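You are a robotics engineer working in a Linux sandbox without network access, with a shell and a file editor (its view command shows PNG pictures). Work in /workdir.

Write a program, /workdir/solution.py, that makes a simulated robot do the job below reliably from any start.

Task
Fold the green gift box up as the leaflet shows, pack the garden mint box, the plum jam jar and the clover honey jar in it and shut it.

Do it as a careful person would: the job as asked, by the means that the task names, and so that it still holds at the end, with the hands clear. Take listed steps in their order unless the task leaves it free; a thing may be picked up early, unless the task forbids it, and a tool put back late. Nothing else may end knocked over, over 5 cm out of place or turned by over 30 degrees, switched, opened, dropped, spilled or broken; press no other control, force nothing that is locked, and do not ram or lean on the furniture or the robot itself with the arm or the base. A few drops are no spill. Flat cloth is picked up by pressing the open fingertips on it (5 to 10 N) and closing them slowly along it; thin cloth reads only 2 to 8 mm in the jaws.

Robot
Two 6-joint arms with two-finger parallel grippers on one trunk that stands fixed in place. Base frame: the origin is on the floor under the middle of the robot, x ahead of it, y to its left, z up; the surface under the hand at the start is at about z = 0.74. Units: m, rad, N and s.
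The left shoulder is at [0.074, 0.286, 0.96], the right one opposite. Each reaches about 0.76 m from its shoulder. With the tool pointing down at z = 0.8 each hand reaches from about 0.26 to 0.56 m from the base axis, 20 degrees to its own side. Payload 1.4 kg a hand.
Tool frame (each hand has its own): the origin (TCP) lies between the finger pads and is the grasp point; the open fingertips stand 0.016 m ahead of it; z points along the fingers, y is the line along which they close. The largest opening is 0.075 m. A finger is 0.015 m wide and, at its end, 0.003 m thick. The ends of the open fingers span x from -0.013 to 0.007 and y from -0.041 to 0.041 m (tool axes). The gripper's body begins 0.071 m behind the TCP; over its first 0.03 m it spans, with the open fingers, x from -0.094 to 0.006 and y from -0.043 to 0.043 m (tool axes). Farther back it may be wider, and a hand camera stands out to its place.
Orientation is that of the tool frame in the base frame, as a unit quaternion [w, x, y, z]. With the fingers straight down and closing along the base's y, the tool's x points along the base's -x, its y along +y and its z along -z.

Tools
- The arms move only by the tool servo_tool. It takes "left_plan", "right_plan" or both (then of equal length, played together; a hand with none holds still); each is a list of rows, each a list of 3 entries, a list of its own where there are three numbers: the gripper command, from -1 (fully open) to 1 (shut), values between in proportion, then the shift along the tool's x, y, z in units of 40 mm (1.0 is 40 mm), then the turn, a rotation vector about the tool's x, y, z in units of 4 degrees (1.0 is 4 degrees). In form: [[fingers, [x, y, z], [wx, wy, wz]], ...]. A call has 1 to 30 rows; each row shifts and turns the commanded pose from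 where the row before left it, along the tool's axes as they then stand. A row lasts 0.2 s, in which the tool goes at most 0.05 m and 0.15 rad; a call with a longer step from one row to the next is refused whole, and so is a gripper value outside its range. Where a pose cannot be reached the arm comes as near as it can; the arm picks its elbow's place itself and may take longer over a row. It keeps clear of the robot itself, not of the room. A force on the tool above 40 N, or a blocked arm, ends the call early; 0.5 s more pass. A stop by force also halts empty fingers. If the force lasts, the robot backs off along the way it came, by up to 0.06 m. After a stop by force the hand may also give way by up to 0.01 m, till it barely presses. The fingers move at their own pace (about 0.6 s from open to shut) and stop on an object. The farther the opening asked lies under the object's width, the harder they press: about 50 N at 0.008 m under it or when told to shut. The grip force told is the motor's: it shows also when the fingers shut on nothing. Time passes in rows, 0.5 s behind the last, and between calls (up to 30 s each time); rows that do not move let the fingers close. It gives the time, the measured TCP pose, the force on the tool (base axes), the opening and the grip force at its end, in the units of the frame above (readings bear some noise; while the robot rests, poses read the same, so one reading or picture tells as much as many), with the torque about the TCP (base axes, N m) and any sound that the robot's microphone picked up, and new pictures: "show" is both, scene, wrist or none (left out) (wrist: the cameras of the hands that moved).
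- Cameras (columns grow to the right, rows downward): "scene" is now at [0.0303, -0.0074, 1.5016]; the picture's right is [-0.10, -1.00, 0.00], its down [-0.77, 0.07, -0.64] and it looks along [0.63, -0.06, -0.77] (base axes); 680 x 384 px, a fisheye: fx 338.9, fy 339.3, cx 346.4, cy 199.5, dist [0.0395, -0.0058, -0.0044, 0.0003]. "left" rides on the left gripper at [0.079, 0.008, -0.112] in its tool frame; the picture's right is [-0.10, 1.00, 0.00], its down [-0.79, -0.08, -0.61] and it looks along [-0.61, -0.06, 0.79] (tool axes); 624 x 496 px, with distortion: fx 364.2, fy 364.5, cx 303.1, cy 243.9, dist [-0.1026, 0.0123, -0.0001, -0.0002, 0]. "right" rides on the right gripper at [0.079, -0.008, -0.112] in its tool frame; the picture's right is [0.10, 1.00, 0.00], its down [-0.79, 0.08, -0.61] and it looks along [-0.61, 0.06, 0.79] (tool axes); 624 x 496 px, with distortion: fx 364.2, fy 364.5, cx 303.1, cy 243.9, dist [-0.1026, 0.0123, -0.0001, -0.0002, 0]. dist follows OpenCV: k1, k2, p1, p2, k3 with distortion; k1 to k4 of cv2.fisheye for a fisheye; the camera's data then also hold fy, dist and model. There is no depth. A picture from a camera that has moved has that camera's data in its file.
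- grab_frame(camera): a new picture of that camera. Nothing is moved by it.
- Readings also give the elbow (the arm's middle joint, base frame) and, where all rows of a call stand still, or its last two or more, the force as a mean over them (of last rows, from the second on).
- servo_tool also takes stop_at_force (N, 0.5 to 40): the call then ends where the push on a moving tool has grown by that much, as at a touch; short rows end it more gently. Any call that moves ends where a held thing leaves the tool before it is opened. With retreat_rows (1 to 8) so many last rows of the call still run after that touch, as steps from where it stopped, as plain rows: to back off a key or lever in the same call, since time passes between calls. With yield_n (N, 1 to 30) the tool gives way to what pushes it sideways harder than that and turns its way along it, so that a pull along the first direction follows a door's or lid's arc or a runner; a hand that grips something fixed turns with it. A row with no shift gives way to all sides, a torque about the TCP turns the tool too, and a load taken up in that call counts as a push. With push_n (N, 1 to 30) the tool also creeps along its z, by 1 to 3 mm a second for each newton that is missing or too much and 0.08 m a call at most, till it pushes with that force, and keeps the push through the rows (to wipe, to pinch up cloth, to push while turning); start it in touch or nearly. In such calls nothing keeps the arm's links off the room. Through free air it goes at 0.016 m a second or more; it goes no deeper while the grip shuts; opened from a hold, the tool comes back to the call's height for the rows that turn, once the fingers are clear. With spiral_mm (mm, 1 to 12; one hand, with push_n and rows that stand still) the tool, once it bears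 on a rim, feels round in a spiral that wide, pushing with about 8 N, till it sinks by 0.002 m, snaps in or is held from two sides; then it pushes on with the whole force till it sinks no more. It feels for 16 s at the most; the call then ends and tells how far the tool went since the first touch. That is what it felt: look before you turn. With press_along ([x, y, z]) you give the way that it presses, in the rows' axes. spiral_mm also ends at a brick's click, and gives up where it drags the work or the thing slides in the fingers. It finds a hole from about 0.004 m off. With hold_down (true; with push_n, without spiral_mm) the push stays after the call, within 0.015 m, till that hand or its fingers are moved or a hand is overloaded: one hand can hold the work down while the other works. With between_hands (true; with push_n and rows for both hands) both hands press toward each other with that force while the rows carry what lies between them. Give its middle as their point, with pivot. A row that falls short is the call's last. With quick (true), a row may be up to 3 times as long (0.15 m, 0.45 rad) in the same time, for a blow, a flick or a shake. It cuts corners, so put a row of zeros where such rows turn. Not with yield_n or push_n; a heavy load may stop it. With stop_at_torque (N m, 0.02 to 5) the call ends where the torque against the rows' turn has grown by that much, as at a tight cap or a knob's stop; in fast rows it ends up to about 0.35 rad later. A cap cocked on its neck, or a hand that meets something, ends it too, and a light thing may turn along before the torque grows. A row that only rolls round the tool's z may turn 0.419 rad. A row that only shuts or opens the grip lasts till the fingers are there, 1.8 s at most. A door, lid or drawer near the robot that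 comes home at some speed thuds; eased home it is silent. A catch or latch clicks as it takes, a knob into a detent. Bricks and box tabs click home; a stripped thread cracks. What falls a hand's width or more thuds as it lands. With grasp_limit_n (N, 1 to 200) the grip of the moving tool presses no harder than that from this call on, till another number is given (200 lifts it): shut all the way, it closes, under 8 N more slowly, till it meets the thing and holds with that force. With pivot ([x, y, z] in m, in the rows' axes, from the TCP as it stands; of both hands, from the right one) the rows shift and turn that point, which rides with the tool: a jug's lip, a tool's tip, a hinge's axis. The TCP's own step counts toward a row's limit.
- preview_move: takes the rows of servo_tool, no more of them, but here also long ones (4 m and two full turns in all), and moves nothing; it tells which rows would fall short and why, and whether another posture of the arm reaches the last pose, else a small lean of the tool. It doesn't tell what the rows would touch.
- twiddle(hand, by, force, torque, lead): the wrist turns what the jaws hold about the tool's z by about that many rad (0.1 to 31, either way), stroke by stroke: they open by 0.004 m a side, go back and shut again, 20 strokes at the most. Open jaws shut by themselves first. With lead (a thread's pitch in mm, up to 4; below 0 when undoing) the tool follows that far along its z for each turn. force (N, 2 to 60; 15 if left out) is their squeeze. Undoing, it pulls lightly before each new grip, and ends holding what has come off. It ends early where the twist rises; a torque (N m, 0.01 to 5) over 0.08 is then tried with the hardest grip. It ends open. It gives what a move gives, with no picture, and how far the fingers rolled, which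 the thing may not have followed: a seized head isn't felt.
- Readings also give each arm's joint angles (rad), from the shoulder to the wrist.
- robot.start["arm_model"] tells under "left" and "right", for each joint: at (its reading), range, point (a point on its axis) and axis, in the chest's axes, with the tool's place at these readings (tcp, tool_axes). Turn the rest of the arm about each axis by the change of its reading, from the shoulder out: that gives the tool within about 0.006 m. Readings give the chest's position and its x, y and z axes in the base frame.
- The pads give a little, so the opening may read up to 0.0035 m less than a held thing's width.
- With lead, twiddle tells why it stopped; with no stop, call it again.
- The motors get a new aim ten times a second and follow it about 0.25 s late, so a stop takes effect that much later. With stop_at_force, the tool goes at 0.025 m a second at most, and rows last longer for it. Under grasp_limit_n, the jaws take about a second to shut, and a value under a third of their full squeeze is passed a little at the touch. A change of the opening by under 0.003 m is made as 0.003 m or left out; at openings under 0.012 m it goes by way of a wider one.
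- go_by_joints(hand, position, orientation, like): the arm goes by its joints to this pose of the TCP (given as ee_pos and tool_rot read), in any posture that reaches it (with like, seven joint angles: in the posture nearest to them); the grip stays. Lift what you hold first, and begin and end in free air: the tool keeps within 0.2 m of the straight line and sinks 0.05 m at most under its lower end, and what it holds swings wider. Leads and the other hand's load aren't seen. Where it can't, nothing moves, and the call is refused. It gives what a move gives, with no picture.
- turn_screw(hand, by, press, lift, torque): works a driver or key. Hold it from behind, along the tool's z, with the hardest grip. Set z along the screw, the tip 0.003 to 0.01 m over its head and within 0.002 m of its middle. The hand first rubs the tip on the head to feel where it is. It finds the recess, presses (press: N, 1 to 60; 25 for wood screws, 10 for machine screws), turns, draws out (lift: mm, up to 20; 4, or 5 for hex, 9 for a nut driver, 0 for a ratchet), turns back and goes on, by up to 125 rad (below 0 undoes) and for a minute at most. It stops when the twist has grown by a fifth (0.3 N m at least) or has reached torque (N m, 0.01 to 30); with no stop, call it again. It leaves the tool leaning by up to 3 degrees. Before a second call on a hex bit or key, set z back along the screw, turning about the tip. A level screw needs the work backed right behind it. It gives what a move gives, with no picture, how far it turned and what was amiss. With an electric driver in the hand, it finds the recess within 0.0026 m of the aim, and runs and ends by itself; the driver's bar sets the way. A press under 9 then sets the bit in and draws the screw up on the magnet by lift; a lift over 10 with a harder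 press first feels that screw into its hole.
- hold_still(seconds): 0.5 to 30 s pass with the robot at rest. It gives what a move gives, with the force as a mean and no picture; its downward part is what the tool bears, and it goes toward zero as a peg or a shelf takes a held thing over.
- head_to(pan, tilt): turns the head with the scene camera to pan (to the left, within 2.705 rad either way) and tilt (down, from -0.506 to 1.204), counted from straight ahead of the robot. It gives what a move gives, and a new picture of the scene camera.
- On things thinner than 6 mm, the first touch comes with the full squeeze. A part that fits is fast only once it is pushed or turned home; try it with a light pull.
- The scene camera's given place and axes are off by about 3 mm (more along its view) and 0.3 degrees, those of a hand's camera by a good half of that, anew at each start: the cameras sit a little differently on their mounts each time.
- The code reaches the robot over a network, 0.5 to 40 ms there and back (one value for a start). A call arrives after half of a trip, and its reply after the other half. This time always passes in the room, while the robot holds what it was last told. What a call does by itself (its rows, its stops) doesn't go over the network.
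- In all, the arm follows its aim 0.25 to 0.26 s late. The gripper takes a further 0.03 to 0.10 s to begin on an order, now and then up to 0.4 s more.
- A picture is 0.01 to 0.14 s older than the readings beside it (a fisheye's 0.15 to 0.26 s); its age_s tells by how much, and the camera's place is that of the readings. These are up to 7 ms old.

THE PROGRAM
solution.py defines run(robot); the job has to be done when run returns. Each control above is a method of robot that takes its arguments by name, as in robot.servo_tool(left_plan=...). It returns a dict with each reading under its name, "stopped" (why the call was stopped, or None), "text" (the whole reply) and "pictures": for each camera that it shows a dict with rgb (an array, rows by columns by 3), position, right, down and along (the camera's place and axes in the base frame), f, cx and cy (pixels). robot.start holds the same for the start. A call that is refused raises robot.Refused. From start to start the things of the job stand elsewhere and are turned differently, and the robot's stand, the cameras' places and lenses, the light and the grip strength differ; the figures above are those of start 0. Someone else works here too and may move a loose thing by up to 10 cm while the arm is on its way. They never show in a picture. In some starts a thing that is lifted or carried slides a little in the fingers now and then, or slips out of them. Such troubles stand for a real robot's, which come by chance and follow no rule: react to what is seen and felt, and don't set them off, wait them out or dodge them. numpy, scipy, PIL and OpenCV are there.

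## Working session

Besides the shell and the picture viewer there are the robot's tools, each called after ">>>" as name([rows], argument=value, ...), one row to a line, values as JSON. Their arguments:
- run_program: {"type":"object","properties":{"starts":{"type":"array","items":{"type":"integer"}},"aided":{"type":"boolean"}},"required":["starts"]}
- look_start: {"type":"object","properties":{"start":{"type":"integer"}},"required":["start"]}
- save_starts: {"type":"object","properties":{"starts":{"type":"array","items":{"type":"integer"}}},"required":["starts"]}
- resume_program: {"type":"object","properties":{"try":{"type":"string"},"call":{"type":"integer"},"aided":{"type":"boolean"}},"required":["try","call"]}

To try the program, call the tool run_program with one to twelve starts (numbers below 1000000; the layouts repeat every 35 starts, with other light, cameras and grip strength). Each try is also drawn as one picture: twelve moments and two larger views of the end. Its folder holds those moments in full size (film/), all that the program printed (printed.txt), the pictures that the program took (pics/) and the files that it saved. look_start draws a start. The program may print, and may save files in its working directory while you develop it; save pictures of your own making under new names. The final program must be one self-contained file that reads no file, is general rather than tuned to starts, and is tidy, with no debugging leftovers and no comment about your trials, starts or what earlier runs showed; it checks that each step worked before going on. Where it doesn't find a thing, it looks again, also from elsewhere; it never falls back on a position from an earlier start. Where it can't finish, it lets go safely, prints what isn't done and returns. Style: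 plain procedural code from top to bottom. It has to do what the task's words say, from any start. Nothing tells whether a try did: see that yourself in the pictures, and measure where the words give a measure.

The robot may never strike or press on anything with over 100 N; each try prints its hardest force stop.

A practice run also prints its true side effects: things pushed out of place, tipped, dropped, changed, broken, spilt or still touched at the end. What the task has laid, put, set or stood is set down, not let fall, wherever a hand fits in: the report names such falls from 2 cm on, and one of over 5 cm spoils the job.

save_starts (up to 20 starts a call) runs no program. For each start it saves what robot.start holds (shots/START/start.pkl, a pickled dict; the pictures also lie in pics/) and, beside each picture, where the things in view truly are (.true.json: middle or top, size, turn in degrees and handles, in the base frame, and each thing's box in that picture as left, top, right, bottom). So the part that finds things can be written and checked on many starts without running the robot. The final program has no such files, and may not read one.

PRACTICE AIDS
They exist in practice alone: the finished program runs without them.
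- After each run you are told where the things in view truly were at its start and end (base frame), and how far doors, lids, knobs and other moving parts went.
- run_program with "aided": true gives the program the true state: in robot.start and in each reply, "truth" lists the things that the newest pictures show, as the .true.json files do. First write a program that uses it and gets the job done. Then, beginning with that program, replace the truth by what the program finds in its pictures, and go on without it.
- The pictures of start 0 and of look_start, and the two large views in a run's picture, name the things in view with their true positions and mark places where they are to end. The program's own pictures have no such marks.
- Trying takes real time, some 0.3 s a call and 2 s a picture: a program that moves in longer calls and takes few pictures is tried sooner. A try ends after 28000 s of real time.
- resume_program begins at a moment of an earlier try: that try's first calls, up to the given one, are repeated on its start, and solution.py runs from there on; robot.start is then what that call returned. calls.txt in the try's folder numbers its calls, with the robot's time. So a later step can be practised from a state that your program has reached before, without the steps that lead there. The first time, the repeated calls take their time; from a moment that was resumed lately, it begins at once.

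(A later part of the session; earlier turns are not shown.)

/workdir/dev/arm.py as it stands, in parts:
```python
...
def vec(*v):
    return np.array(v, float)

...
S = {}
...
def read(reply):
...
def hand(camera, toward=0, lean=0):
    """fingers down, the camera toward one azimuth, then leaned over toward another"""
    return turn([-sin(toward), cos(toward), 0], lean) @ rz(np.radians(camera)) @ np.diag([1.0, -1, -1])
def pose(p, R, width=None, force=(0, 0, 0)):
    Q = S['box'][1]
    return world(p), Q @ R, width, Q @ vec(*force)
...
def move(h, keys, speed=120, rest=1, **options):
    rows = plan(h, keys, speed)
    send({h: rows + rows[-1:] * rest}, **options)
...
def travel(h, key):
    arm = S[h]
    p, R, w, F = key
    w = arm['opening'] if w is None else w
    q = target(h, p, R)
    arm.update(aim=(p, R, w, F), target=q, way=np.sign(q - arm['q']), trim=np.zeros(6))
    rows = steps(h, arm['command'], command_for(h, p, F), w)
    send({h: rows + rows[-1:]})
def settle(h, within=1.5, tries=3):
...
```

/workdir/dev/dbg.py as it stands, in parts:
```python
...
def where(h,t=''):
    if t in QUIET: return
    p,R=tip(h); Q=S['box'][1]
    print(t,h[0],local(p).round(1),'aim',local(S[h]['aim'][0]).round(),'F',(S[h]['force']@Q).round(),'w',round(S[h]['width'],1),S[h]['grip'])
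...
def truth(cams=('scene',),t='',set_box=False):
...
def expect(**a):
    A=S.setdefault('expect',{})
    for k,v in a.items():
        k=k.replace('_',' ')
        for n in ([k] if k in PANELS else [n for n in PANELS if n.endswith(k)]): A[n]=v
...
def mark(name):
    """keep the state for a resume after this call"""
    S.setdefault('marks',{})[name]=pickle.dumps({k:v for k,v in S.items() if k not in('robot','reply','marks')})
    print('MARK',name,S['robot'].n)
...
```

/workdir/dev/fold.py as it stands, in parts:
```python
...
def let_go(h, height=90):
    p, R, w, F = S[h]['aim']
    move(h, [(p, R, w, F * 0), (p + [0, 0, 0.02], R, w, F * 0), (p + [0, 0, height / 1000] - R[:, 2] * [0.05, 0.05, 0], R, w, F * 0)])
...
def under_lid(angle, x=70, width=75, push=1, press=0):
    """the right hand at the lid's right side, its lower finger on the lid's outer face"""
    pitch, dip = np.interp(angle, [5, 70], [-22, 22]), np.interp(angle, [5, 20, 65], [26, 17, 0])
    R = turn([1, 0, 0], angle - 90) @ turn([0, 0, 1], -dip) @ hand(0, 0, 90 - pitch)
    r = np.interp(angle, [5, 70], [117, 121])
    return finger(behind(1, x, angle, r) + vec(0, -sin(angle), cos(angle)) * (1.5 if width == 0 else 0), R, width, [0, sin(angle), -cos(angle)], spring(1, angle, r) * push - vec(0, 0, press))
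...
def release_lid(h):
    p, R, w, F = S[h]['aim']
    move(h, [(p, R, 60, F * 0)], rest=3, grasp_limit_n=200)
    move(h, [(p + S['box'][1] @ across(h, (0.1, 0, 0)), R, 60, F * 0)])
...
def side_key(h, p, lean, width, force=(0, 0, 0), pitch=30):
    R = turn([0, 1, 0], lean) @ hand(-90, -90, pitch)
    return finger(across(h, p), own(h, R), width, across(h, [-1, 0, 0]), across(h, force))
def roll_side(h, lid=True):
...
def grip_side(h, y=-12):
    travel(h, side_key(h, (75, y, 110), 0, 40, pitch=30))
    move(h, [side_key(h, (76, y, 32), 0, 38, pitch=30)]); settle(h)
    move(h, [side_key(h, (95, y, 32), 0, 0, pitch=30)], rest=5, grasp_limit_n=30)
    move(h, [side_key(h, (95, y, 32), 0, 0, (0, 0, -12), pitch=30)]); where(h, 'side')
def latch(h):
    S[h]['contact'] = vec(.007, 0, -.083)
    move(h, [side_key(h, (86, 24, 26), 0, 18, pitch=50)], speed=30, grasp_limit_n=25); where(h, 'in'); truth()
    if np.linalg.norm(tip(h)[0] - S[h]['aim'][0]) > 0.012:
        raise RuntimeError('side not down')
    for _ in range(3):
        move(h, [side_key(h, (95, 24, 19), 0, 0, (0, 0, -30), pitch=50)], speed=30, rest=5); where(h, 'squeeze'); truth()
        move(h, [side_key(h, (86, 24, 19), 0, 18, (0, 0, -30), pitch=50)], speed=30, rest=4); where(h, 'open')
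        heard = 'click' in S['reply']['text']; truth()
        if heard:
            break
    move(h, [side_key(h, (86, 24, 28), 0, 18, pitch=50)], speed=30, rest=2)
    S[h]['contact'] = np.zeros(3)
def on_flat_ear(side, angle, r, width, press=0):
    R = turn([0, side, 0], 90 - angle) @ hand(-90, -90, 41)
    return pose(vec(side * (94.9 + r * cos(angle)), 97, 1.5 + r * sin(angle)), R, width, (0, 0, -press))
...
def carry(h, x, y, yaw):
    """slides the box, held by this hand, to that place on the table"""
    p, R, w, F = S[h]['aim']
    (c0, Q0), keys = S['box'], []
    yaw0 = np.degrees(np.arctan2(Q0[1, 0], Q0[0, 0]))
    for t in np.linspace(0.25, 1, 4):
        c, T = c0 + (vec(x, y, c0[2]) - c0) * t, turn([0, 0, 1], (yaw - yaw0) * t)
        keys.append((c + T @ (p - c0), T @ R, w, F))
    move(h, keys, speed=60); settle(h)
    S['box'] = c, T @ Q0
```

```bash
cd /workdir/dev && W=170 ./pr 063
```

```text
== /workdir/runs/063_start5
hold l [11.8 28.8 3.] aim [15. 32. 3.] F [-2. -5. 25.] w 0.0 41.4
 T #6 ([0.38, 0.16, 0.741], -78.0, 0) F=84.4 lbe=86.6 lfe=79.9 rbe=86.7 rfe=83 riw=22.9
 r [122.4 187.5 35.5] aim [111. 182. 38.] F [3. -4. 4.] w 74.8 0.0
 r [80.4 193. 46.7] aim [56. 179. 45.] F [4. -4. 2.] w 75.0 0.0
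 r [73.6 82.6 131.9] aim [75. 84. 127.] F [0. -1. 0.] w 16.0 0.3
 T #17 ([0.382, 0.16, 0.741], -74.0, 0) B=78 F=84.3 lbe=86.6 lfe=79.8 lid=6 rbe=86.7 rfe=83 rlw=12.1
lid r [73.3 97.4 127.1] aim [75. 90. 125.] F [-1. 2. 5.] w 2.6 27.6
 T #20 ([0.382, 0.16, 0.741], -74.0, 0) B=74.2 F=84.3 lbe=86.6 lfe=79.8 lid=6.1 rbe=86.7 rfe=83 rlw=5.9
MARK b 20
 T #27 ([0.385, 0.171, 0.741], -93.0, 0) B=56 lfe=79.7 lid=18.8 liw=26 rbe=86.7 rfe=82.9 rlw=4.8
MARK h 27
ride l [-169.8 23.9 68.5] aim [-180. 26. 66.] F [-4. 2. -1.] w 0.0 41.1
 T #33 ([0.386, 0.171, 0.741], -93.0, 0) B=56.5 lbe=86.6 lfe=79.7 lid=18.9 liw=51.7 low=21.2 lwt=10.8 rbe=86.7 rlw=3.8
roll l [-145. 19.8 77.6] aim [-154. 25. 81.] F [-4. 1. 0.] w 71.8 0.1
 T #36 ([0.385, 0.17, 0.741], -93.0, 0) B=56.6 lbe=86.6 lfe=84.5 lid=18.9 liw=41.1 low=67.8 lwt=7.2 rbe=86.7 rlw=3.9
roll l [-75.5 19.1 65.4] aim [-81. 25. 70.] F [-0. 1. 2.] w 60.4 0.2
 T #39 ([0.385, 0.17, 0.741], -93.0, 0) F=81 lbe=91.4 lfe=90 lid=18.8 liw=73 low=90.4 lwt=13.7 rbe=86.7 rlw=3.9
 r [76.1 57.3 129.6] aim [75. 55. 129.] F [-1. 1. 5.] w 2.4 27.4
 T #44 ([0.379, 0.175, 0.742], -93.0, 0) B=79.3 lbe=90 lfe=90 lid=14.8 liw=76 low=90.3 lwt=12.1 rbe=86.6 rlw=2.1
roll l [-84.6 24.6 37.3] aim [-81. 24. 37.] F [-3. -1. 4.] w 30.4 9.0
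 T #47 ([0.379, 0.173, 0.742], -94.0, 0) B=79.1 lbe=90 lfe=90.1 lid=14.2 liw=129.1 low=90.4 lwt=16.4 rbe=86.6 rlw=1.8
MARK q 47
in l [-91.8 31.7 36.5] aim [-95. 28. 31.] F [0. -6. 6.] w 21.0 20.8
 T #49 ([0.382, 0.174, 0.741], -95.0, 0) B=79.4 lbe=89.9 lfe=90 lid=13.7 liw=126.2 low=90.4 lwt=31.5 rbe=86.6
squeeze l [-96.2 32. 29.4] aim [-95. 28. 24.] F [-2. -11. 24.] w 9.6 24.6
 T #51 ([0.384, 0.173, 0.741], -96.0, 0) B=80.6 lbe=90.1 lfe=90 lid=11.9 liw=123.1 low=90.5 lwt=54.5 rbe=86.6
Traceback (most recent call last):
 File "solution.py", line 509, in run
 try: main(robot)
 ~~~~^^^^^^^
 File "solution.py", line 525, in main
 latch('left')
 ~~~~~^^^^^^^^
 File "solution.py", line 413, in latch
 move(h, [side_key(h, (86, 24, 19), 0, 18, (0, 0, -30), pitch=50)], speed=30, rest=4); where(h, 'open')
 ~~~~^^^^^^^^^^^^^^^^^^^^^^^^^^^^^^^^^^^^^^^^^^^^^^^^^^^^^^^^^^^^^^^^^^^^^^^^^^^^^^^^
 File "solution.py", line 195, in move
 send({h: rows + rows[-1:] * rest}, **options)
 ~~~~^^^^^^^^^^^^^^^^^^^^^^^^^^^^^^^^^^^^^^^^^
 File "solution.py", line 139, in send
 raise RuntimeError(str(reply['stopped']) + ' '.join(l for l in reply['text'].split('\n') if 'reach' in l))
RuntimeError: stopped in row 2 (left hand): the force on the tool passed its limit at 63 N (the readings are from after the stop); the commanded pose is now the measured 
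```

```bash
cd /workdir/dev && ls ../runs/063_start5/pics | grep png | tail -22 | tr '\n' ' '; CROP=180,60,300 python3 sh.py 063 scene,left 4 0.5 225 300; cat tabs.py; grep -E 'in l|squeeze|open|SOUND| T ' ../runs/054*/out.txt | cut -c1-200 | sed -E 's/ [A-Za-z]+=-?0(\.[0-9])?\b//g'
```

```text
227_scene.png 233_scene.png 243_scene.png 244_right.png 247_scene.png 254_scene.png 259_scene.png 260_left.png 262_scene.png 263_left.png 265_scene.png 266_left.png 271_scene.png 273_scene.png 274_left.png 276_scene.png 278_scene.png import sys,glob,re,numpy as np
def tab(o,t,i):
    r=np.radians; x=98.3+63*np.cos(r(o))+6.9*np.cos(r(o+t))+63.9*np.cos(r(o+t+i)); z=1.5+63*np.sin(r(o))+6.9*np.sin(r(o+t))+63.9*np.sin(r(o+t+i))
    return x,z-1.5*abs(np.cos(r(o+t+i)))
for run in sys.argv[1:]:
  for d in sorted(glob.glob('/workdir/runs/'+run+'*')):
    print('==',d[-10:]); last=''
    for l in open(d+'/out.txt'):
        if not l.startswith('  T'):
            m=re.match(r'(\S*) ([lr]) .*F (\[.*?\]) w (\S+) (\S+)',l)
            if m: last='%s F%s w%s g%s'%(m[1],re.sub(r'\s+',' ',m[3]),m[4],m[5])
            elif 'SOUND' in l: print(l.strip())
            continue
        a={k:float(v) for k,v in re.findall(r'(\w+)=(-?[\d.]+)',l)}
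        for s in 'lr':
          if a.get(s+'wt',0)+a.get(s+'iw',0)>150:
            x,z=tab(a[s+'ow'],a[s+'wt'],a[s+'iw'])
            print(' ',last,'|',s,a[s+'ow'],a[s+'wt'],a[s+'iw'],'x=%.1f z=%.2f'%(x,z),'e',a.get(s+'fe'),a.get(s+'be')); last=''
  T  #2 ([0.412, 0.165, 0.741], -89.0, 0) B=83.8 F=84 lbe=89.5 lfe=89.5 liw=108.7 llw=17.7 low=89.8 lwt=69.8 rfe=84 rlw=-5.9
squeeze l [-96.   20.1  19.2] aim [-95.  28.  24.] F [-1. -4. 11.] w 12.4 3.2
  T  #4 ([0.413, 0.164, 0.741], -89.0, 0) B=83.8 F=84 lbe=90 lfe=90 liw=109.8 llw=17.7 low=90.4 lwt=68.7 rfe=84 rlw=-5.9
  T  #6 ([0.413, 0.164, 0.741], -89.0, 0) B=83.8 F=83.9 lbe=90 lfe=90 liw=109.8 llw=17.7 low=90.4 lwt=68.7 rfe=84 rlw=-5.9
  T  #8 ([0.413, 0.164, 0.741], -89.0, 0) B=83.8 F=83.9 lbe=90 lfe=90 liw=109.7 llw=17.7 low=90.4 lwt=68.8 rfe=84 rlw=-5.9
  T  #10 ([0.413, 0.164, 0.741], -89.0, 0) B=83.7 F=83.9 lbe=90 lfe=90 liw=109.7 llw=17.7 low=90.4 lwt=68.8 rfe=84 rlw=-5.9
  T  #12 ([0.413, 0.164, 0.741], -89.0, 0) B=83.7 F=83.9 lbe=90 lfe=90 liw=109.7 llw=17.7 low=90.4 lwt=68.8 rfe=84 rlw=-5.9
open l [-95.1  18.2  16.8] aim [-95.  28.  24.] F [ 1. -5. 25.] w 18.0 0.0
  T  #14 ([0.413, 0.165, 0.742], -89.0, 0) B=83.7 F=83.9 lbe=89.5 lfe=89.5 liw=108.4 llw=17.7 low=89.8 lwt=70.1 rfe=83.9 rlw=-5.9
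squeeze l [-96.   18.5  16.9] aim [-95.  28.  24.] F [-2. -6. 26.] w 8.8 26.5
  T  #16 ([0.415, 0.165, 0.741], -88.0, 0) B=83.4 F=83.8 lbe=89.7 lfe=89.7 liw=108.4 llw=17.7 low=90.1 lwt=71.7 rfe=83.9 rlw=-5.9
SOUND #17 heard: click, click
open l [-96.3  18.4  15.5] aim [-95.  28.  24.] F [ 1. -3. 22.] w 17.8 0.1
  T  #18 ([0.415, 0.165, 0.747], -88.0, 3) B=87 F=87.6 lbe=89.5 lfe=89.5 liw=87.4 llw=17.7 low=89.6 lwt=93 rfe=83.9 rlw=-5.9
  T  #20 ([0.411, 0.168, 0.741], -88.0, 0) B=87.4 F=87.6 lbe=89.5 lfe=89.5 liw=87.3 llw=17.7 low=89.5 lwt=92.1 rfe=83.9 rlw=-5.9
  T  #22 ([0.411, 0.168, 0.741], -88.0, 0) B=87.4 F=87.6 lbe=89.5 lfe=89.5 liw=87.3 llw=17.7 low=89.5 lwt=92.1 rfe=83.9 rlw=-5.9
  T  #26 ([0.411, 0.168, 0.741], -88.0, 0) B=87.4 F=87.6 lbe=89.5 lfe=89.5 liw=87.3 llw=17.7 low=89.5 lwt=92.1 rfe=83.9
```

View /workdir/dev/t.jpg

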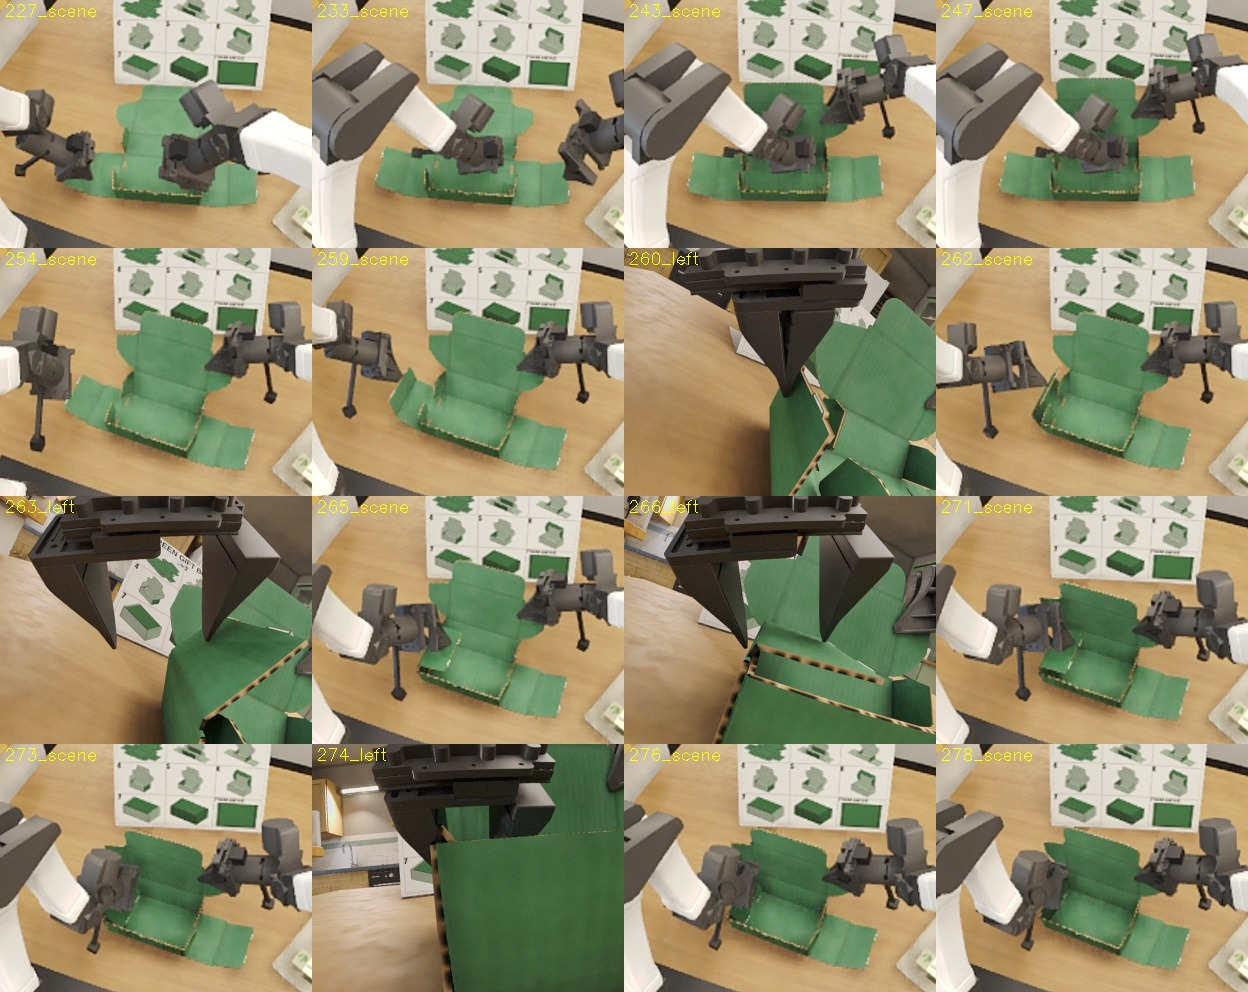

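```bash
cd /workdir/dev && python3 tabs.py 054 049 050 051 052 053 | cut -c1-130; cat e27.py
```

```text
== 054_start5
  press F[ 1. -5. 16.] w17.6 g0.1 | l 89.8 69.8 108.7 x=90.2 z=2.99 e 89.5 89.5
  squeeze F[-1. -4. 11.] w12.4 g3.2 | l 90.4 68.7 109.8 x=90.2 z=3.04 e 90.0 90.0
  press F[-1. -3. 16.] w12.4 g3.2 | l 90.4 68.7 109.8 x=90.2 z=3.04 e 90.0 90.0
  press F[-1. -6. 27.] w12.4 g2.7 | l 90.4 68.8 109.7 x=90.2 z=3.03 e 90.0 90.0
  press F[-2. -5. 29.] w12.4 g1.9 | l 90.4 68.8 109.7 x=90.2 z=3.03 e 90.0 90.0
   | l 90.4 68.8 109.7 x=90.2 z=3.03 e 90.0 90.0
  open F[ 1. -5. 25.] w18.0 g0.0 | l 89.8 70.1 108.4 x=90.1 z=2.95 e 89.5 89.5
  squeeze F[-2. -6. 26.] w8.8 g26.5 | l 90.1 71.7 108.4 x=91.9 z=2.75 e 89.7 89.7
SOUND #17 heard: click, click
  open F[ 1. -3. 22.] w17.8 g0.1 | l 89.6 93.0 87.4 x=91.8 z=0.29 e 89.5 89.5
   | l 89.5 92.1 87.3 x=90.7 z=0.39 e 89.5 89.5
   | l 89.5 92.1 87.3 x=90.7 z=0.39 e 89.5 89.5
   | l 89.5 92.1 87.3 x=90.7 z=0.39 e 89.5 89.5
== 049_start5
  ease F[ 0. -0. -2.] w30.0 g0.5 | l 88.3 68.7 89.6 x=68.4 z=7.93 e 89.3 89.3
  close F[ 1. -0. -2.] w20.6 g0.5 | l 89.0 68.9 98.0 x=77.4 z=4.75 e 89.4 89.4
  close F[ 1. 1. -0.] w16.4 g0.9 | l 89.3 68.8 102.5 x=82.2 z=3.78 e 89.4 89.4
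  close F[ 1. 2. -2.] w12.0 g1.0 | l 89.8 66.8 109.5 x=87.8 z=3.39 e 89.5 89.5
  shut F[ 0. -0. -1.] w8.4 g54.3 | l 90.0 69.1 110.9 x=91.9 z=3.06 e 89.6 89.6
  open F[ 0. -0. -1.] w19.0 g1.4 | l 89.1 67.2 100.4 x=78.3 z=4.73 e 89.4 89.4
  press F[ 1. -6. 22.] w19.0 g0.1 | l 89.3 73.4 99.5 x=83.8 z=3.03 e 89.4 89.4
  press F[ 1. -4. 26.] w19.0 g0.2 | l 89.3 73.8 99.0 x=83.7 z=3.00 e 89.4 89.4
  press F[ 0. -4. 33.] w19.0 g0.1 | l 89.3 74.3 98.4 x=83.6 z=2.96 e 89.4 89.4
   | l 89.1 76.6 94.4 x=81.6 z=2.99 e 89.4 89.4
   | l 89.2 69.4 100.7 x=80.9 z=3.94 e 89.4 89.4
== 050_start5
== 051_start5
  close F[ 0. -2. 22.] w24.8 g4.6 | l 89.9 90.2 72.5 x=72.4 z=3.06 e 91.5 91.5
  close F[ 0. -2. 22.] w22.4 g21.4 | l 89.0 88.4 76.3 x=74.6 z=3.05 e 89.4 89.4
  close F[ 0. -2. 24.] w19.2 g31.3 | l 89.0 82.4 85.2 x=77.8 z=3.01 e 89.4 89.4
  close F[-1. -3. 25.] w17.0 g45.4 | l 89.1 77.7 92.3 x=80.5 z=3.04 e 89.4 89.4
  up F[-0. -0. -2.] w17.8 g0.0 | l 89.8 69.5 109.0 x=90.2 z=3.02 e 89.5 89.5
  press F[ 0. -9. 26.] w17.6 g0.0 | l 89.8 70.0 108.5 x=90.1 z=2.97 e 89.5 89.5
  press F[-1. -6. 28.] w17.8 g0.0 | l 89.8 70.1 108.4 x=90.1 z=2.95 e 89.5 89.5
  press F[-0. -7. 36.] w17.8 g0.3 | l 89.8 70.2 108.2 x=90.0 z=2.94 e 89.5 89.5
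   | l 89.8 70.3 108.0 x=89.9 z=2.93 e 89.5 89.5
== 052_start5
== 053_start5
def main(robot):
    h='left'
    move(h,[side_key(h,(86,24,19),0,18,(0,0,-12),pitch=50)],speed=30,rest=2); where(h,'press'); truth()
    move(h,[side_key(h,(95,24,19),0,0,(0,0,-12),pitch=50)],speed=30,rest=10,grasp_limit_n=3); where(h,'squeeze'); truth()
    for f in (20,28,34):
        move(h,[side_key(h,(95,24,19),0,0,(0,0,-f),pitch=50)],speed=30,rest=3); where(h,'press'); truth()
    wait(3); truth()
    mark('m')
    move(h,[side_key(h,(86,24,19),0,18,(0,0,-30),pitch=50)],speed=30,rest=4); where(h,'open'); truth()
    move(h,[side_key(h,(95,24,19),0,0,(0,0,-30),pitch=50)],speed=30,rest=10,grasp_limit_n=3); where(h,'squeeze'); truth()
    move(h,[side_key(h,(86,24,19),0,18,(0,0,-30),pitch=50)],speed=30,rest=4); where(h,'open'); truth()
    move(h,[side_key(h,(86,24,28),0,18,pitch=50)],speed=30,rest=2); truth()
    move(h,[side_key(h,(80,0,90),0,30,pitch=40)]); truth(set_box=True)
    travel(h,pose((-200,-40,150),hand(-90,-90,30),30))
    mark('c')
    travel('right',pose((50,10,120),hand(0,-20,30),75))
    move('right',[pose((-25,0,45),hand(0,-25,28),75)]); truth(('right',))
```

```bash
cd /workdir/dev
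python3 - <<'E'
s=open('fold.py').read()
a=s.index('def latch'); b=s.index('def on_flat_ear')
s=s[:a]+'''def latch(h, pull=0):
    def clamp(width, press, z=19, rest=3):
        move(h, [side_key(h, (95 - width / 2, 22, z), 0, width, (0, pull, -press), pitch=50)], speed=40, rest=rest, grasp_limit_n=30); where(h, 'w%d' % width); truth()
    S[h]['contact'] = vec(.007, 0, -.083)
    clamp(0, 0, 36, 5)
    clamp(30, 0, 36, 1)
    clamp(30, 8)
    clamp(0, 8, rest=5)
    for _ in range(3):
        clamp(20, 8)
        clamp(20, 28, rest=1)
        clamp(0, 28, rest=5)
        move(h, [side_key(h, (86, 22, 19), 0, 18, (0, pull, -28), pitch=50)], speed=30, rest=4); where(h, 'open')
        heard = 'click' in S['reply']['text']; truth()
        if heard:
            break
    move(h, [side_key(h, (84, 22, 28), 0, 24, pitch=50)], speed=30, rest=2)
    S[h]['contact'] = np.zeros(3)
    return heard
'''+s[b:]
s=s.replace("""    (c0, Q0), keys = S['box'], []
""","""    (c0, Q0), up = S['box'], vec(0, 0, 0.012)
    keys = [(p + up, R, w, F * 0)]
""").replace("""keys.append((c + T @ (p - c0), T @ R, w, F))
    move(h, keys, speed=60); settle(h)""","""keys.append((c + T @ (p - c0) + up, T @ R, w, F * 0))
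    move(h, keys + [(c + T @ (p - c0), T @ R, w, F)], speed=60)""")
open('fold.py','w').write(s)
E
cat > e35.py <<'E'
def main(robot):
    let_go('left',110)
    travel('left',pose((-200,0,130),hand(-90,-90,30),0))
    carry('right',0.415,0.17,-92); truth(set_box=True)
    mark('h')
    roll_side('left'); expect(back=88); truth(set_box=True)
    p,R,w,F=under_lid(93,78,0,0,4); move('right',[(p,R,w,F+S['box'][1]@[0,-5,0])],speed=60); where('right'); truth()
    mark('q')
    if not latch('left',4): return
    mark('l')
    move('left',[side_key('left',(80,0,90),0,30,pitch=40)],grasp_limit_n=200); truth(set_box=True)
    grip_side('left'); release_lid('right'); truth(set_box=True); expect(front=87,back=87,left_outer=90,left_top=90,left_inner=90,left_back_ear=90,left_front_ear=90)
    mark('a')
    travel('right',pose((230,-20,170),hand(-45,-45,40),0))
    roll_side('right',False)
    mark('q2')
    latch('right')
    move('right',[side_key('right',(80,0,90),0,30,pitch=40)],grasp_limit_n=200); truth(set_box=True)
    mark('r')
E
sed -i "s/    if not latch('left',4): return/    if not latch('left',4) and 'Fake' not in str(type(robot.r)): return/" e35.py; ./mk e35.py 063 b
```

```text
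sim time 107
travel:206<main l.cam/BODY 163
travel:207<main l.cam/BODY 170
clamp:408<latch l.plate/left front ear 9
latch:418<main l.plate/left front ear 9
resume 063_start5 209
```

>>> resume_program(try="063_start5", call=209, aided=true)

```text
start 5: the program ran to its end; ended at 402 s after 61 calls; force stops 0; side effects: gift box lid is still touched; gift box right dust is still touched; gift box left side is still touched; gift box left inner is still touched; gift box left dust is still touched; picture: runs/064_start5/film.png
truly, at the start (base frame, m): green gift box middle [0.359, 0.138, 0.741], turned -82.0 degrees; garden mint box middle [0.359, -0.195, 0.758], turned 62.0 degrees; green gift box inside top [0.363, 0.138, 0.743], turned -82.0 degrees; plum jam jar middle [0.505, -0.274, 0.764], turned 62.0 degrees; clover honey jar middle [0.432, -0.234, 0.764], turned 62.0 degrees; green gift box front wall middle [0.27, 0.125, 0.741], turned to 0.0 degrees (shut 90.0, open 0.0); green gift box right front ear middle [0.288, 0.005, 0.741], turned to -0.0 degrees (shut 90.0, open 0.0); green gift box right outer wall middle [0.378, 0.009, 0.741], turned to -0.0 degrees (shut 90.0, open 0.0); green gift box right wall top middle [0.383, -0.026, 0.741], turned to 0.0 degrees (shut 90.0, open 0.0); green gift box back wall middle [0.449, 0.151, 0.741], turned to -0.0 degrees (shut 90.0, open 0.0); preserves tray middle [0.43, -0.233, 0.745], turned 62.0 degrees; green gift box right back ear middle [0.465, 0.03, 0.741], turned to 0.0 degrees (shut 90.0, open 0.0); green gift box right inner wall middle [0.388, -0.06, 0.741], turned to 0.0 degrees (shut 90.0, open 0.0); green gift box left front ear middle [0.253, 0.245, 0.741], turned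 to -0.0 degrees (shut 90.0, open 0.0); green gift box left outer wall middle [0.34, 0.266, 0.741], turned to -0.0 degrees (shut 90.0, open 0.0); green gift box left back ear middle [0.43, 0.27, 0.741], turned to 0.0 degrees (shut 90.0, open 0.0)
truly, at the end (base frame, m): green gift box middle [0.35, 0.181, 0.742], turned -93.0 degrees; garden mint box middle [0.359, -0.195, 0.758], turned 62.0 degrees; green gift box inside top [0.354, 0.181, 0.743], turned -93.0 degrees; clover honey jar middle [0.432, -0.234, 0.764], turned 62.0 degrees; green gift box right lid wing middle [0.409, 0.068, 0.862], turned to -0.5 degrees (shut 90.0, open 0.0); green gift box left inner wall middle [0.354, 0.265, 0.779], turned to 105.8 degrees (shut 90.0, open 0.0); green gift box left outer wall middle [0.355, 0.28, 0.773], turned to 89.1 degrees (shut 90.0, open 0.0); green gift box left wall top middle [0.355, 0.277, 0.807], turned to 57.4 degrees (shut 90.0, open 0.0); green gift box left front ear middle [0.318, 0.278, 0.775], turned to 89.4 degrees (shut 90.0, open 0.0); green gift box back wall middle [0.412, 0.178, 0.773], turned to 84.4 degrees (shut 90.0, open 0.0); green gift box lid middle [0.414, 0.178, 0.862], turned to 6.7 degrees (shut 90.0, open 0.0); green gift box left lid wing middle [0.42, 0.288, 0.862], turned to -1.6 degrees (shut 90.0, open 0.0); green gift box right back ear middle [0.381, 0.083, 0.774], turned to 86.6 degrees (shut 90.0, open 0.0); green gift box tuck flap middle [0.412, 0.178, 0.947], turned to -0.8 degrees (shut 90.0, open 0.0); green gift box front wall middle [0.287, 0.184, 0.773], turned to 82.8 degrees (shut 90.0, open 0.0); green gift box right front ear middle [0.308, 0.085, 0.775], turned to 82.8 degrees (shut 90.0, open 0.0)
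truly, parts that move: green gift box front wall turns from 90 (shut) to 0 (open) degrees: 0 at the start, 0 to 84.5 on the way, 82.8 at the end; green gift box right front ear turns from 90 (shut) to 0 (open) degrees: -0 at the start, -0 to 83 on the way, 82.8 at the end; green gift box right outer wall turns from 90 (shut) to 0 (open) degrees: -0 at the start, -0 to 0.1 on the way, 0.1 at the end; green gift box right wall top turns from 90 (shut) to 0 (open) degrees: 0 at the start, -0.7 to 0 on the way, -0.7 at the end; green gift box back wall turns from 90 (shut) to 0 (open) degrees: -0 at the start, -0 to 90.4 on the way, 84.4 at the end; green gift box right back ear turns from 90 (shut) to 0 (open) degrees: 0 at the start, 0 to 86.7 on the way, 86.6 at the end; green gift box right inner wall turns from 90 (shut) to 0 (open) degrees: 0 at the start, 0 to 22.9 on the way, 22.9 at the end; green gift box left front ear turns from 90 (shut) to 0 (open) degrees: -0 at the start, -0 to 90 on the way, 89.4 at the end
```

```bash
cd /workdir/dev && W=150 ./pr 064 | sed -E 's/ (rbe|rfe|riw)=[0-9.]+//g'
```

```text
== /workdir/runs/064_start5
 T #4 ([0.379, 0.17, 0.742], -93.0, 0) B=60.6 lfe=79.8 lid=12.9 liw=26.1 rlw=4.3
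MARK h 4
ride l [-169.9 24.4 69.1] aim [-180. 26. 66.] F [-4. 1. -1.] w 0.0 41.3
 T #11 ([0.38, 0.17, 0.742], -93.0, 0) B=59.1 lbe=86.6 lfe=79.8 lid=14.2 liw=49.3 low=23.5 lwt=10 rlw=3.9
roll l [-144.4 19.7 76.8] aim [-154. 25. 81.] F [-3. 2. -1.] w 71.8 0.1
 T #14 ([0.38, 0.17, 0.742], -93.0, 0) B=58.9 lbe=86.6 lfe=84.9 lid=14.4 liw=40.8 low=69 lwt=7.2 rlw=3.9
roll l [-75.1 19.6 64.7] aim [-81. 25. 70.] F [-1. 1. 1.] w 60.4 0.6
 T #17 ([0.38, 0.17, 0.741], -93.0, 0) F=81.1 lbe=91.3 lfe=90 lid=14.7 liw=74 low=90.4 lwt=13.8 rlw=3.9
 r [74.9 58.2 130.3] aim [75. 55. 129.] F [3. 1. 7.] w 2.4 27.1
 T #22 ([0.381, 0.171, 0.741], -94.0, 0) B=82.9 F=81.1 lbe=89.9 lfe=89.9 lid=11 liw=75.7 low=90.3 lwt=12.8 rlw=1.7
roll l [-84.3 24.5 36.6] aim [-81. 24. 37.] F [-2. 1. 3.] w 30.8 6.5
 T #25 ([0.381, 0.171, 0.741], -94.0, 0) B=83 F=81.1 lbe=90.1 lfe=89.9 lid=10.9 liw=133.1 low=90.4 lwt=12.4 rlw=1.7
 T #26 ([0.381, 0.171, 0.741], -94.0, 0) B=83 F=81.1 lbe=90.1 lfe=89.9 lid=10.9 liw=133 low=90.4 lwt=12.5 rlw=1.7
 r [73.8 48. 132.4] aim [75. 52. 129.] F [3. 6. 5.] w 2.6 27.1
 T #28 ([0.381, 0.171, 0.741], -94.0, 0) B=89.9 F=81.1 lbe=90 lfe=89.9 lid=4.7 liw=132.8 low=90.4 lwt=12.9 rlw=1.6
MARK q 28
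w0 l [-97.1 24.4 37.7] aim [-95. 26. 41.] F [-1. -3. -2.] w 10.8 18.2
 T #30 ([0.381, 0.174, 0.741], -95.0, 0) B=90 F=81.5 lbe=90.2 lfe=89.9 lid=4.2 liw=125.2 low=90.5 lwt=49.2
w30 l [-93.6 30.6 42.8] aim [-95. 26. 41.] F [-1. -1. 0.] w 29.8 0.6
 T #32 ([0.371, 0.18, 0.742], -94.0, 0) B=90.4 F=81.5 lbe=89.5 lfe=89.2 lid=3.3 liw=112.7 low=88.5 lwt=32.8
w30 l [-93.4 31.8 24.1] aim [-95. 26. 24.] F [0. -0. 3.] w 29.8 0.7
 T #34 ([0.367, 0.18, 0.741], -94.0, 0) B=89.8 F=81.6 lbe=89.5 lfe=89.5 lid=3.5 liw=119.9 llw=-1.1 low=89.6 lwt=35.9
w0 l [-101.8 31.6 24.] aim [-95. 26. 24.] F [-2. -1. 1.] w 8.8 28.6
 T #36 ([0.366, 0.18, 0.741], -94.0, 0) B=89.5 F=81.7 lbe=90 lfe=90 lid=3.2 liw=123.3 llw=-1.1 low=90.5 lwt=56
w20 l [-97.5 31.2 23.5] aim [-95. 26. 24.] F [-0. -0. 0.] w 19.6 0.0
 T #38 ([0.365, 0.18, 0.741], -94.0, 0) B=89 F=81.7 lbe=89.6 lfe=89.6 lid=3.7 liw=119.4 llw=-1.1 low=90 lwt=47.3
w20 l [-98. 28. 21.2] aim [-95. 26. 24.] F [-0. 0. 16.] w 19.8 0.8
 T #40 ([0.364, 0.18, 0.741], -94.0, 0) B=88.9 F=81.7 lbe=89.6 lfe=89.5 lid=3.8 liw=115.8 llw=-1.1 low=89.8 lwt=51.2
w0 l [-102.7 28.7 21.1] aim [-95. 26. 24.] F [-3. 1. 15.] w 8.6 34.3
 T #42 ([0.364, 0.18, 0.741], -94.0, 0) B=88.9 F=81.9 lbe=89.9 lfe=90 lid=3.8 liw=120.8 llw=-1.1 low=90.4 lwt=58.7
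open l [-98.9 28.8 21.2] aim [-95. 26. 24.] F [-0. 1. 14.] w 17.8 0.7
 T #44 ([0.364, 0.18, 0.741], -94.0, 0) B=88.7 F=82 lbe=89.5 lfe=89.5 lid=3.8 liw=112.1 llw=-1.1 low=89.7 lwt=57.9
w20 l [-97.8 31.3 23.7] aim [-95. 26. 24.] F [0. -0. 1.] w 20.8 0.9
 T #46 ([0.363, 0.181, 0.741], -94.0, 0) B=88.6 F=82 lbe=89.5 lfe=89.5 lid=3.9 liw=110.8 llw=-1.1 low=89.5 lwt=55.7
w20 l [-98.4 27.7 20.9] aim [-95. 26. 24.] F [1. 3. 10.] w 20.8 1.0
 T #48 ([0.363, 0.181, 0.741], -94.0, 0) B=88.7 F=82 lbe=89.5 lfe=89.5 lid=3.9 liw=110.7 llw=-1.1 low=89.6 lwt=55.9
w0 l [-103. 27.8 21.] aim [-95. 26. 24.] F [-2. 2. 11.] w 8.6 33.8
 T #50 ([0.363, 0.18, 0.741], -94.0, 0) B=88.6 F=82.1 lbe=89.9 lfe=90 lid=3.9 liw=119.2 llw=-1.1 low=90.4 lwt=60.4
open l [-98.9 28.1 21.3] aim [-95. 26. 24.] F [-0. 2. 11.] w 17.8 1.1
 T #52 ([0.363, 0.181, 0.741], -94.0, 0) B=88.5 F=82.2 lbe=89.5 lfe=89.5 lid=3.9 liw=110.6 llw=-1.1 low=89.6 lwt=59.5
w20 l [-98.6 29.6 22.8] aim [-95. 26. 24.] F [-1. -1. 1.] w 20.4 0.6
 T #54 ([0.362, 0.181, 0.741], -94.0, 0) B=88.1 F=82.1 lbe=89.5 lfe=89.5 lid=4.2 liw=112.4 llw=-1.1 low=89.6 lwt=55.4
w20 l [-99.9 27.8 20.5] aim [-95. 26. 24.] F [2. 2. 14.] w 20.4 0.0
 T #56 ([0.362, 0.181, 0.741], -94.0, 0) B=88.2 F=82.2 lbe=89.5 lfe=89.4 lid=4.2 liw=100.2 llw=-1.1 low=89.2 lwt=67.6
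w0 l [-103.1 27.8 20.2] aim [-95. 26. 24.] F [-2. -0. 15.] w 8.8 32.7
 T #58 ([0.362, 0.181, 0.741], -94.0, 0) B=88.2 F=82.7 lbe=89.7 lfe=89.9 lid=4.2 liw=111 llw=-1.1 low=90.1 lwt=69
open l [-100.9 28.2 20.5] aim [-95. 26. 24.] F [1. 1. 14.] w 17.8 0.0
 T #60 ([0.361, 0.181, 0.741], -94.0, 0) B=88.1 F=82.8 lbe=89.5 lfe=89.4 lid=4.1 liw=100.9 llw=-1.1 low=89.3 lwt=69.8 rlw=-1.1
```

```bash
cd /workdir/dev && python3 lg2.py 064 1 4 0.382 0.16 -90 | cut -c1-150;  python3 lg2.py 063 18 27 0.382 0.16 -90 | cut -c1-150; cat lg2.py; CROP=180,60,300 python3 sh.py 064 scene 4 0.5 240 258
```

```text
1 l 10 sum [ -89.   79. -136.] [-10.   17.5 115. ] [-0. -1. -1.] 0.0 None
2 l 13 sum [150.  93. -68.] [-192.1  -54.5  129.9] [0. 2. 0.] 0.0 None
3 r 15 sum [ 29.   3. -22.] [ 74.1 102.9 118.9] [1. 1. 7.] 2.6 None
18 r 6 sum [ 2. -7.  0.] [ 50.8 103.6 130. ] [ 1. -2.  0.] 2.6 None
19 r 3 sum [ 29. -11.  -1.] [ 51.4 108.5 127.1] [-1.  2.  5.] 2.6 None
21 l 10 sum [ -89.   79. -136.] [-10.3  17.9 115.5] [ 1. -0. -1.] 0.0 None
22 l 13 sum [150.  93. -68.] [-192.9  -54.4  130. ] [ 0.  2. -0.] 0.0 None
23 r 9 sum [ -2.   3. -25.] [ 74.7 105.4 121.6] [0. 3. 3.] 2.8 None
24 r 2 sum [-14.  -9.  -1.] [ 75.6 106.7 121.9] [ 1. -2.  3.] 2.8 None
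25 r 2 sum [28. -6. 10.] [ 73.4 111.4 116.5] [ 3. -2.  6.] 2.8 None
26 r 2 sum [-29.  14. -11.] [ 74.  111.  119.6] [-2.  0.  2.] 2.8 None
import sys,pickle,glob
from geo import *
run=sorted(glob.glob('/workdir/runs/'+sys.argv[1]+'*'))[-1]; a,b=int(sys.argv[2]),int(sys.argv[3])
if len(sys.argv)>4: cal5(*map(float,sys.argv[4:7]))
for n,name,kw,r in pickle.load(open(run+'/log.pkl','rb')):
    if a<=n<=b and 'left_joint angles' in r:
        read(r); hs=[h for h in SIDE if h+'_plan' in kw]
        for h in hs:
            rows=kw[h+'_plan']; print(n,h[0],len(rows),'sum',(np.sum([x[1] for x in rows],0)*40).round(),local(tip(h)[0]).round(1),(S[h]['force']@S['box'][1]).round(),round(S[h]['width'],1),r['stopped'] and r['stopped'][:50])
```

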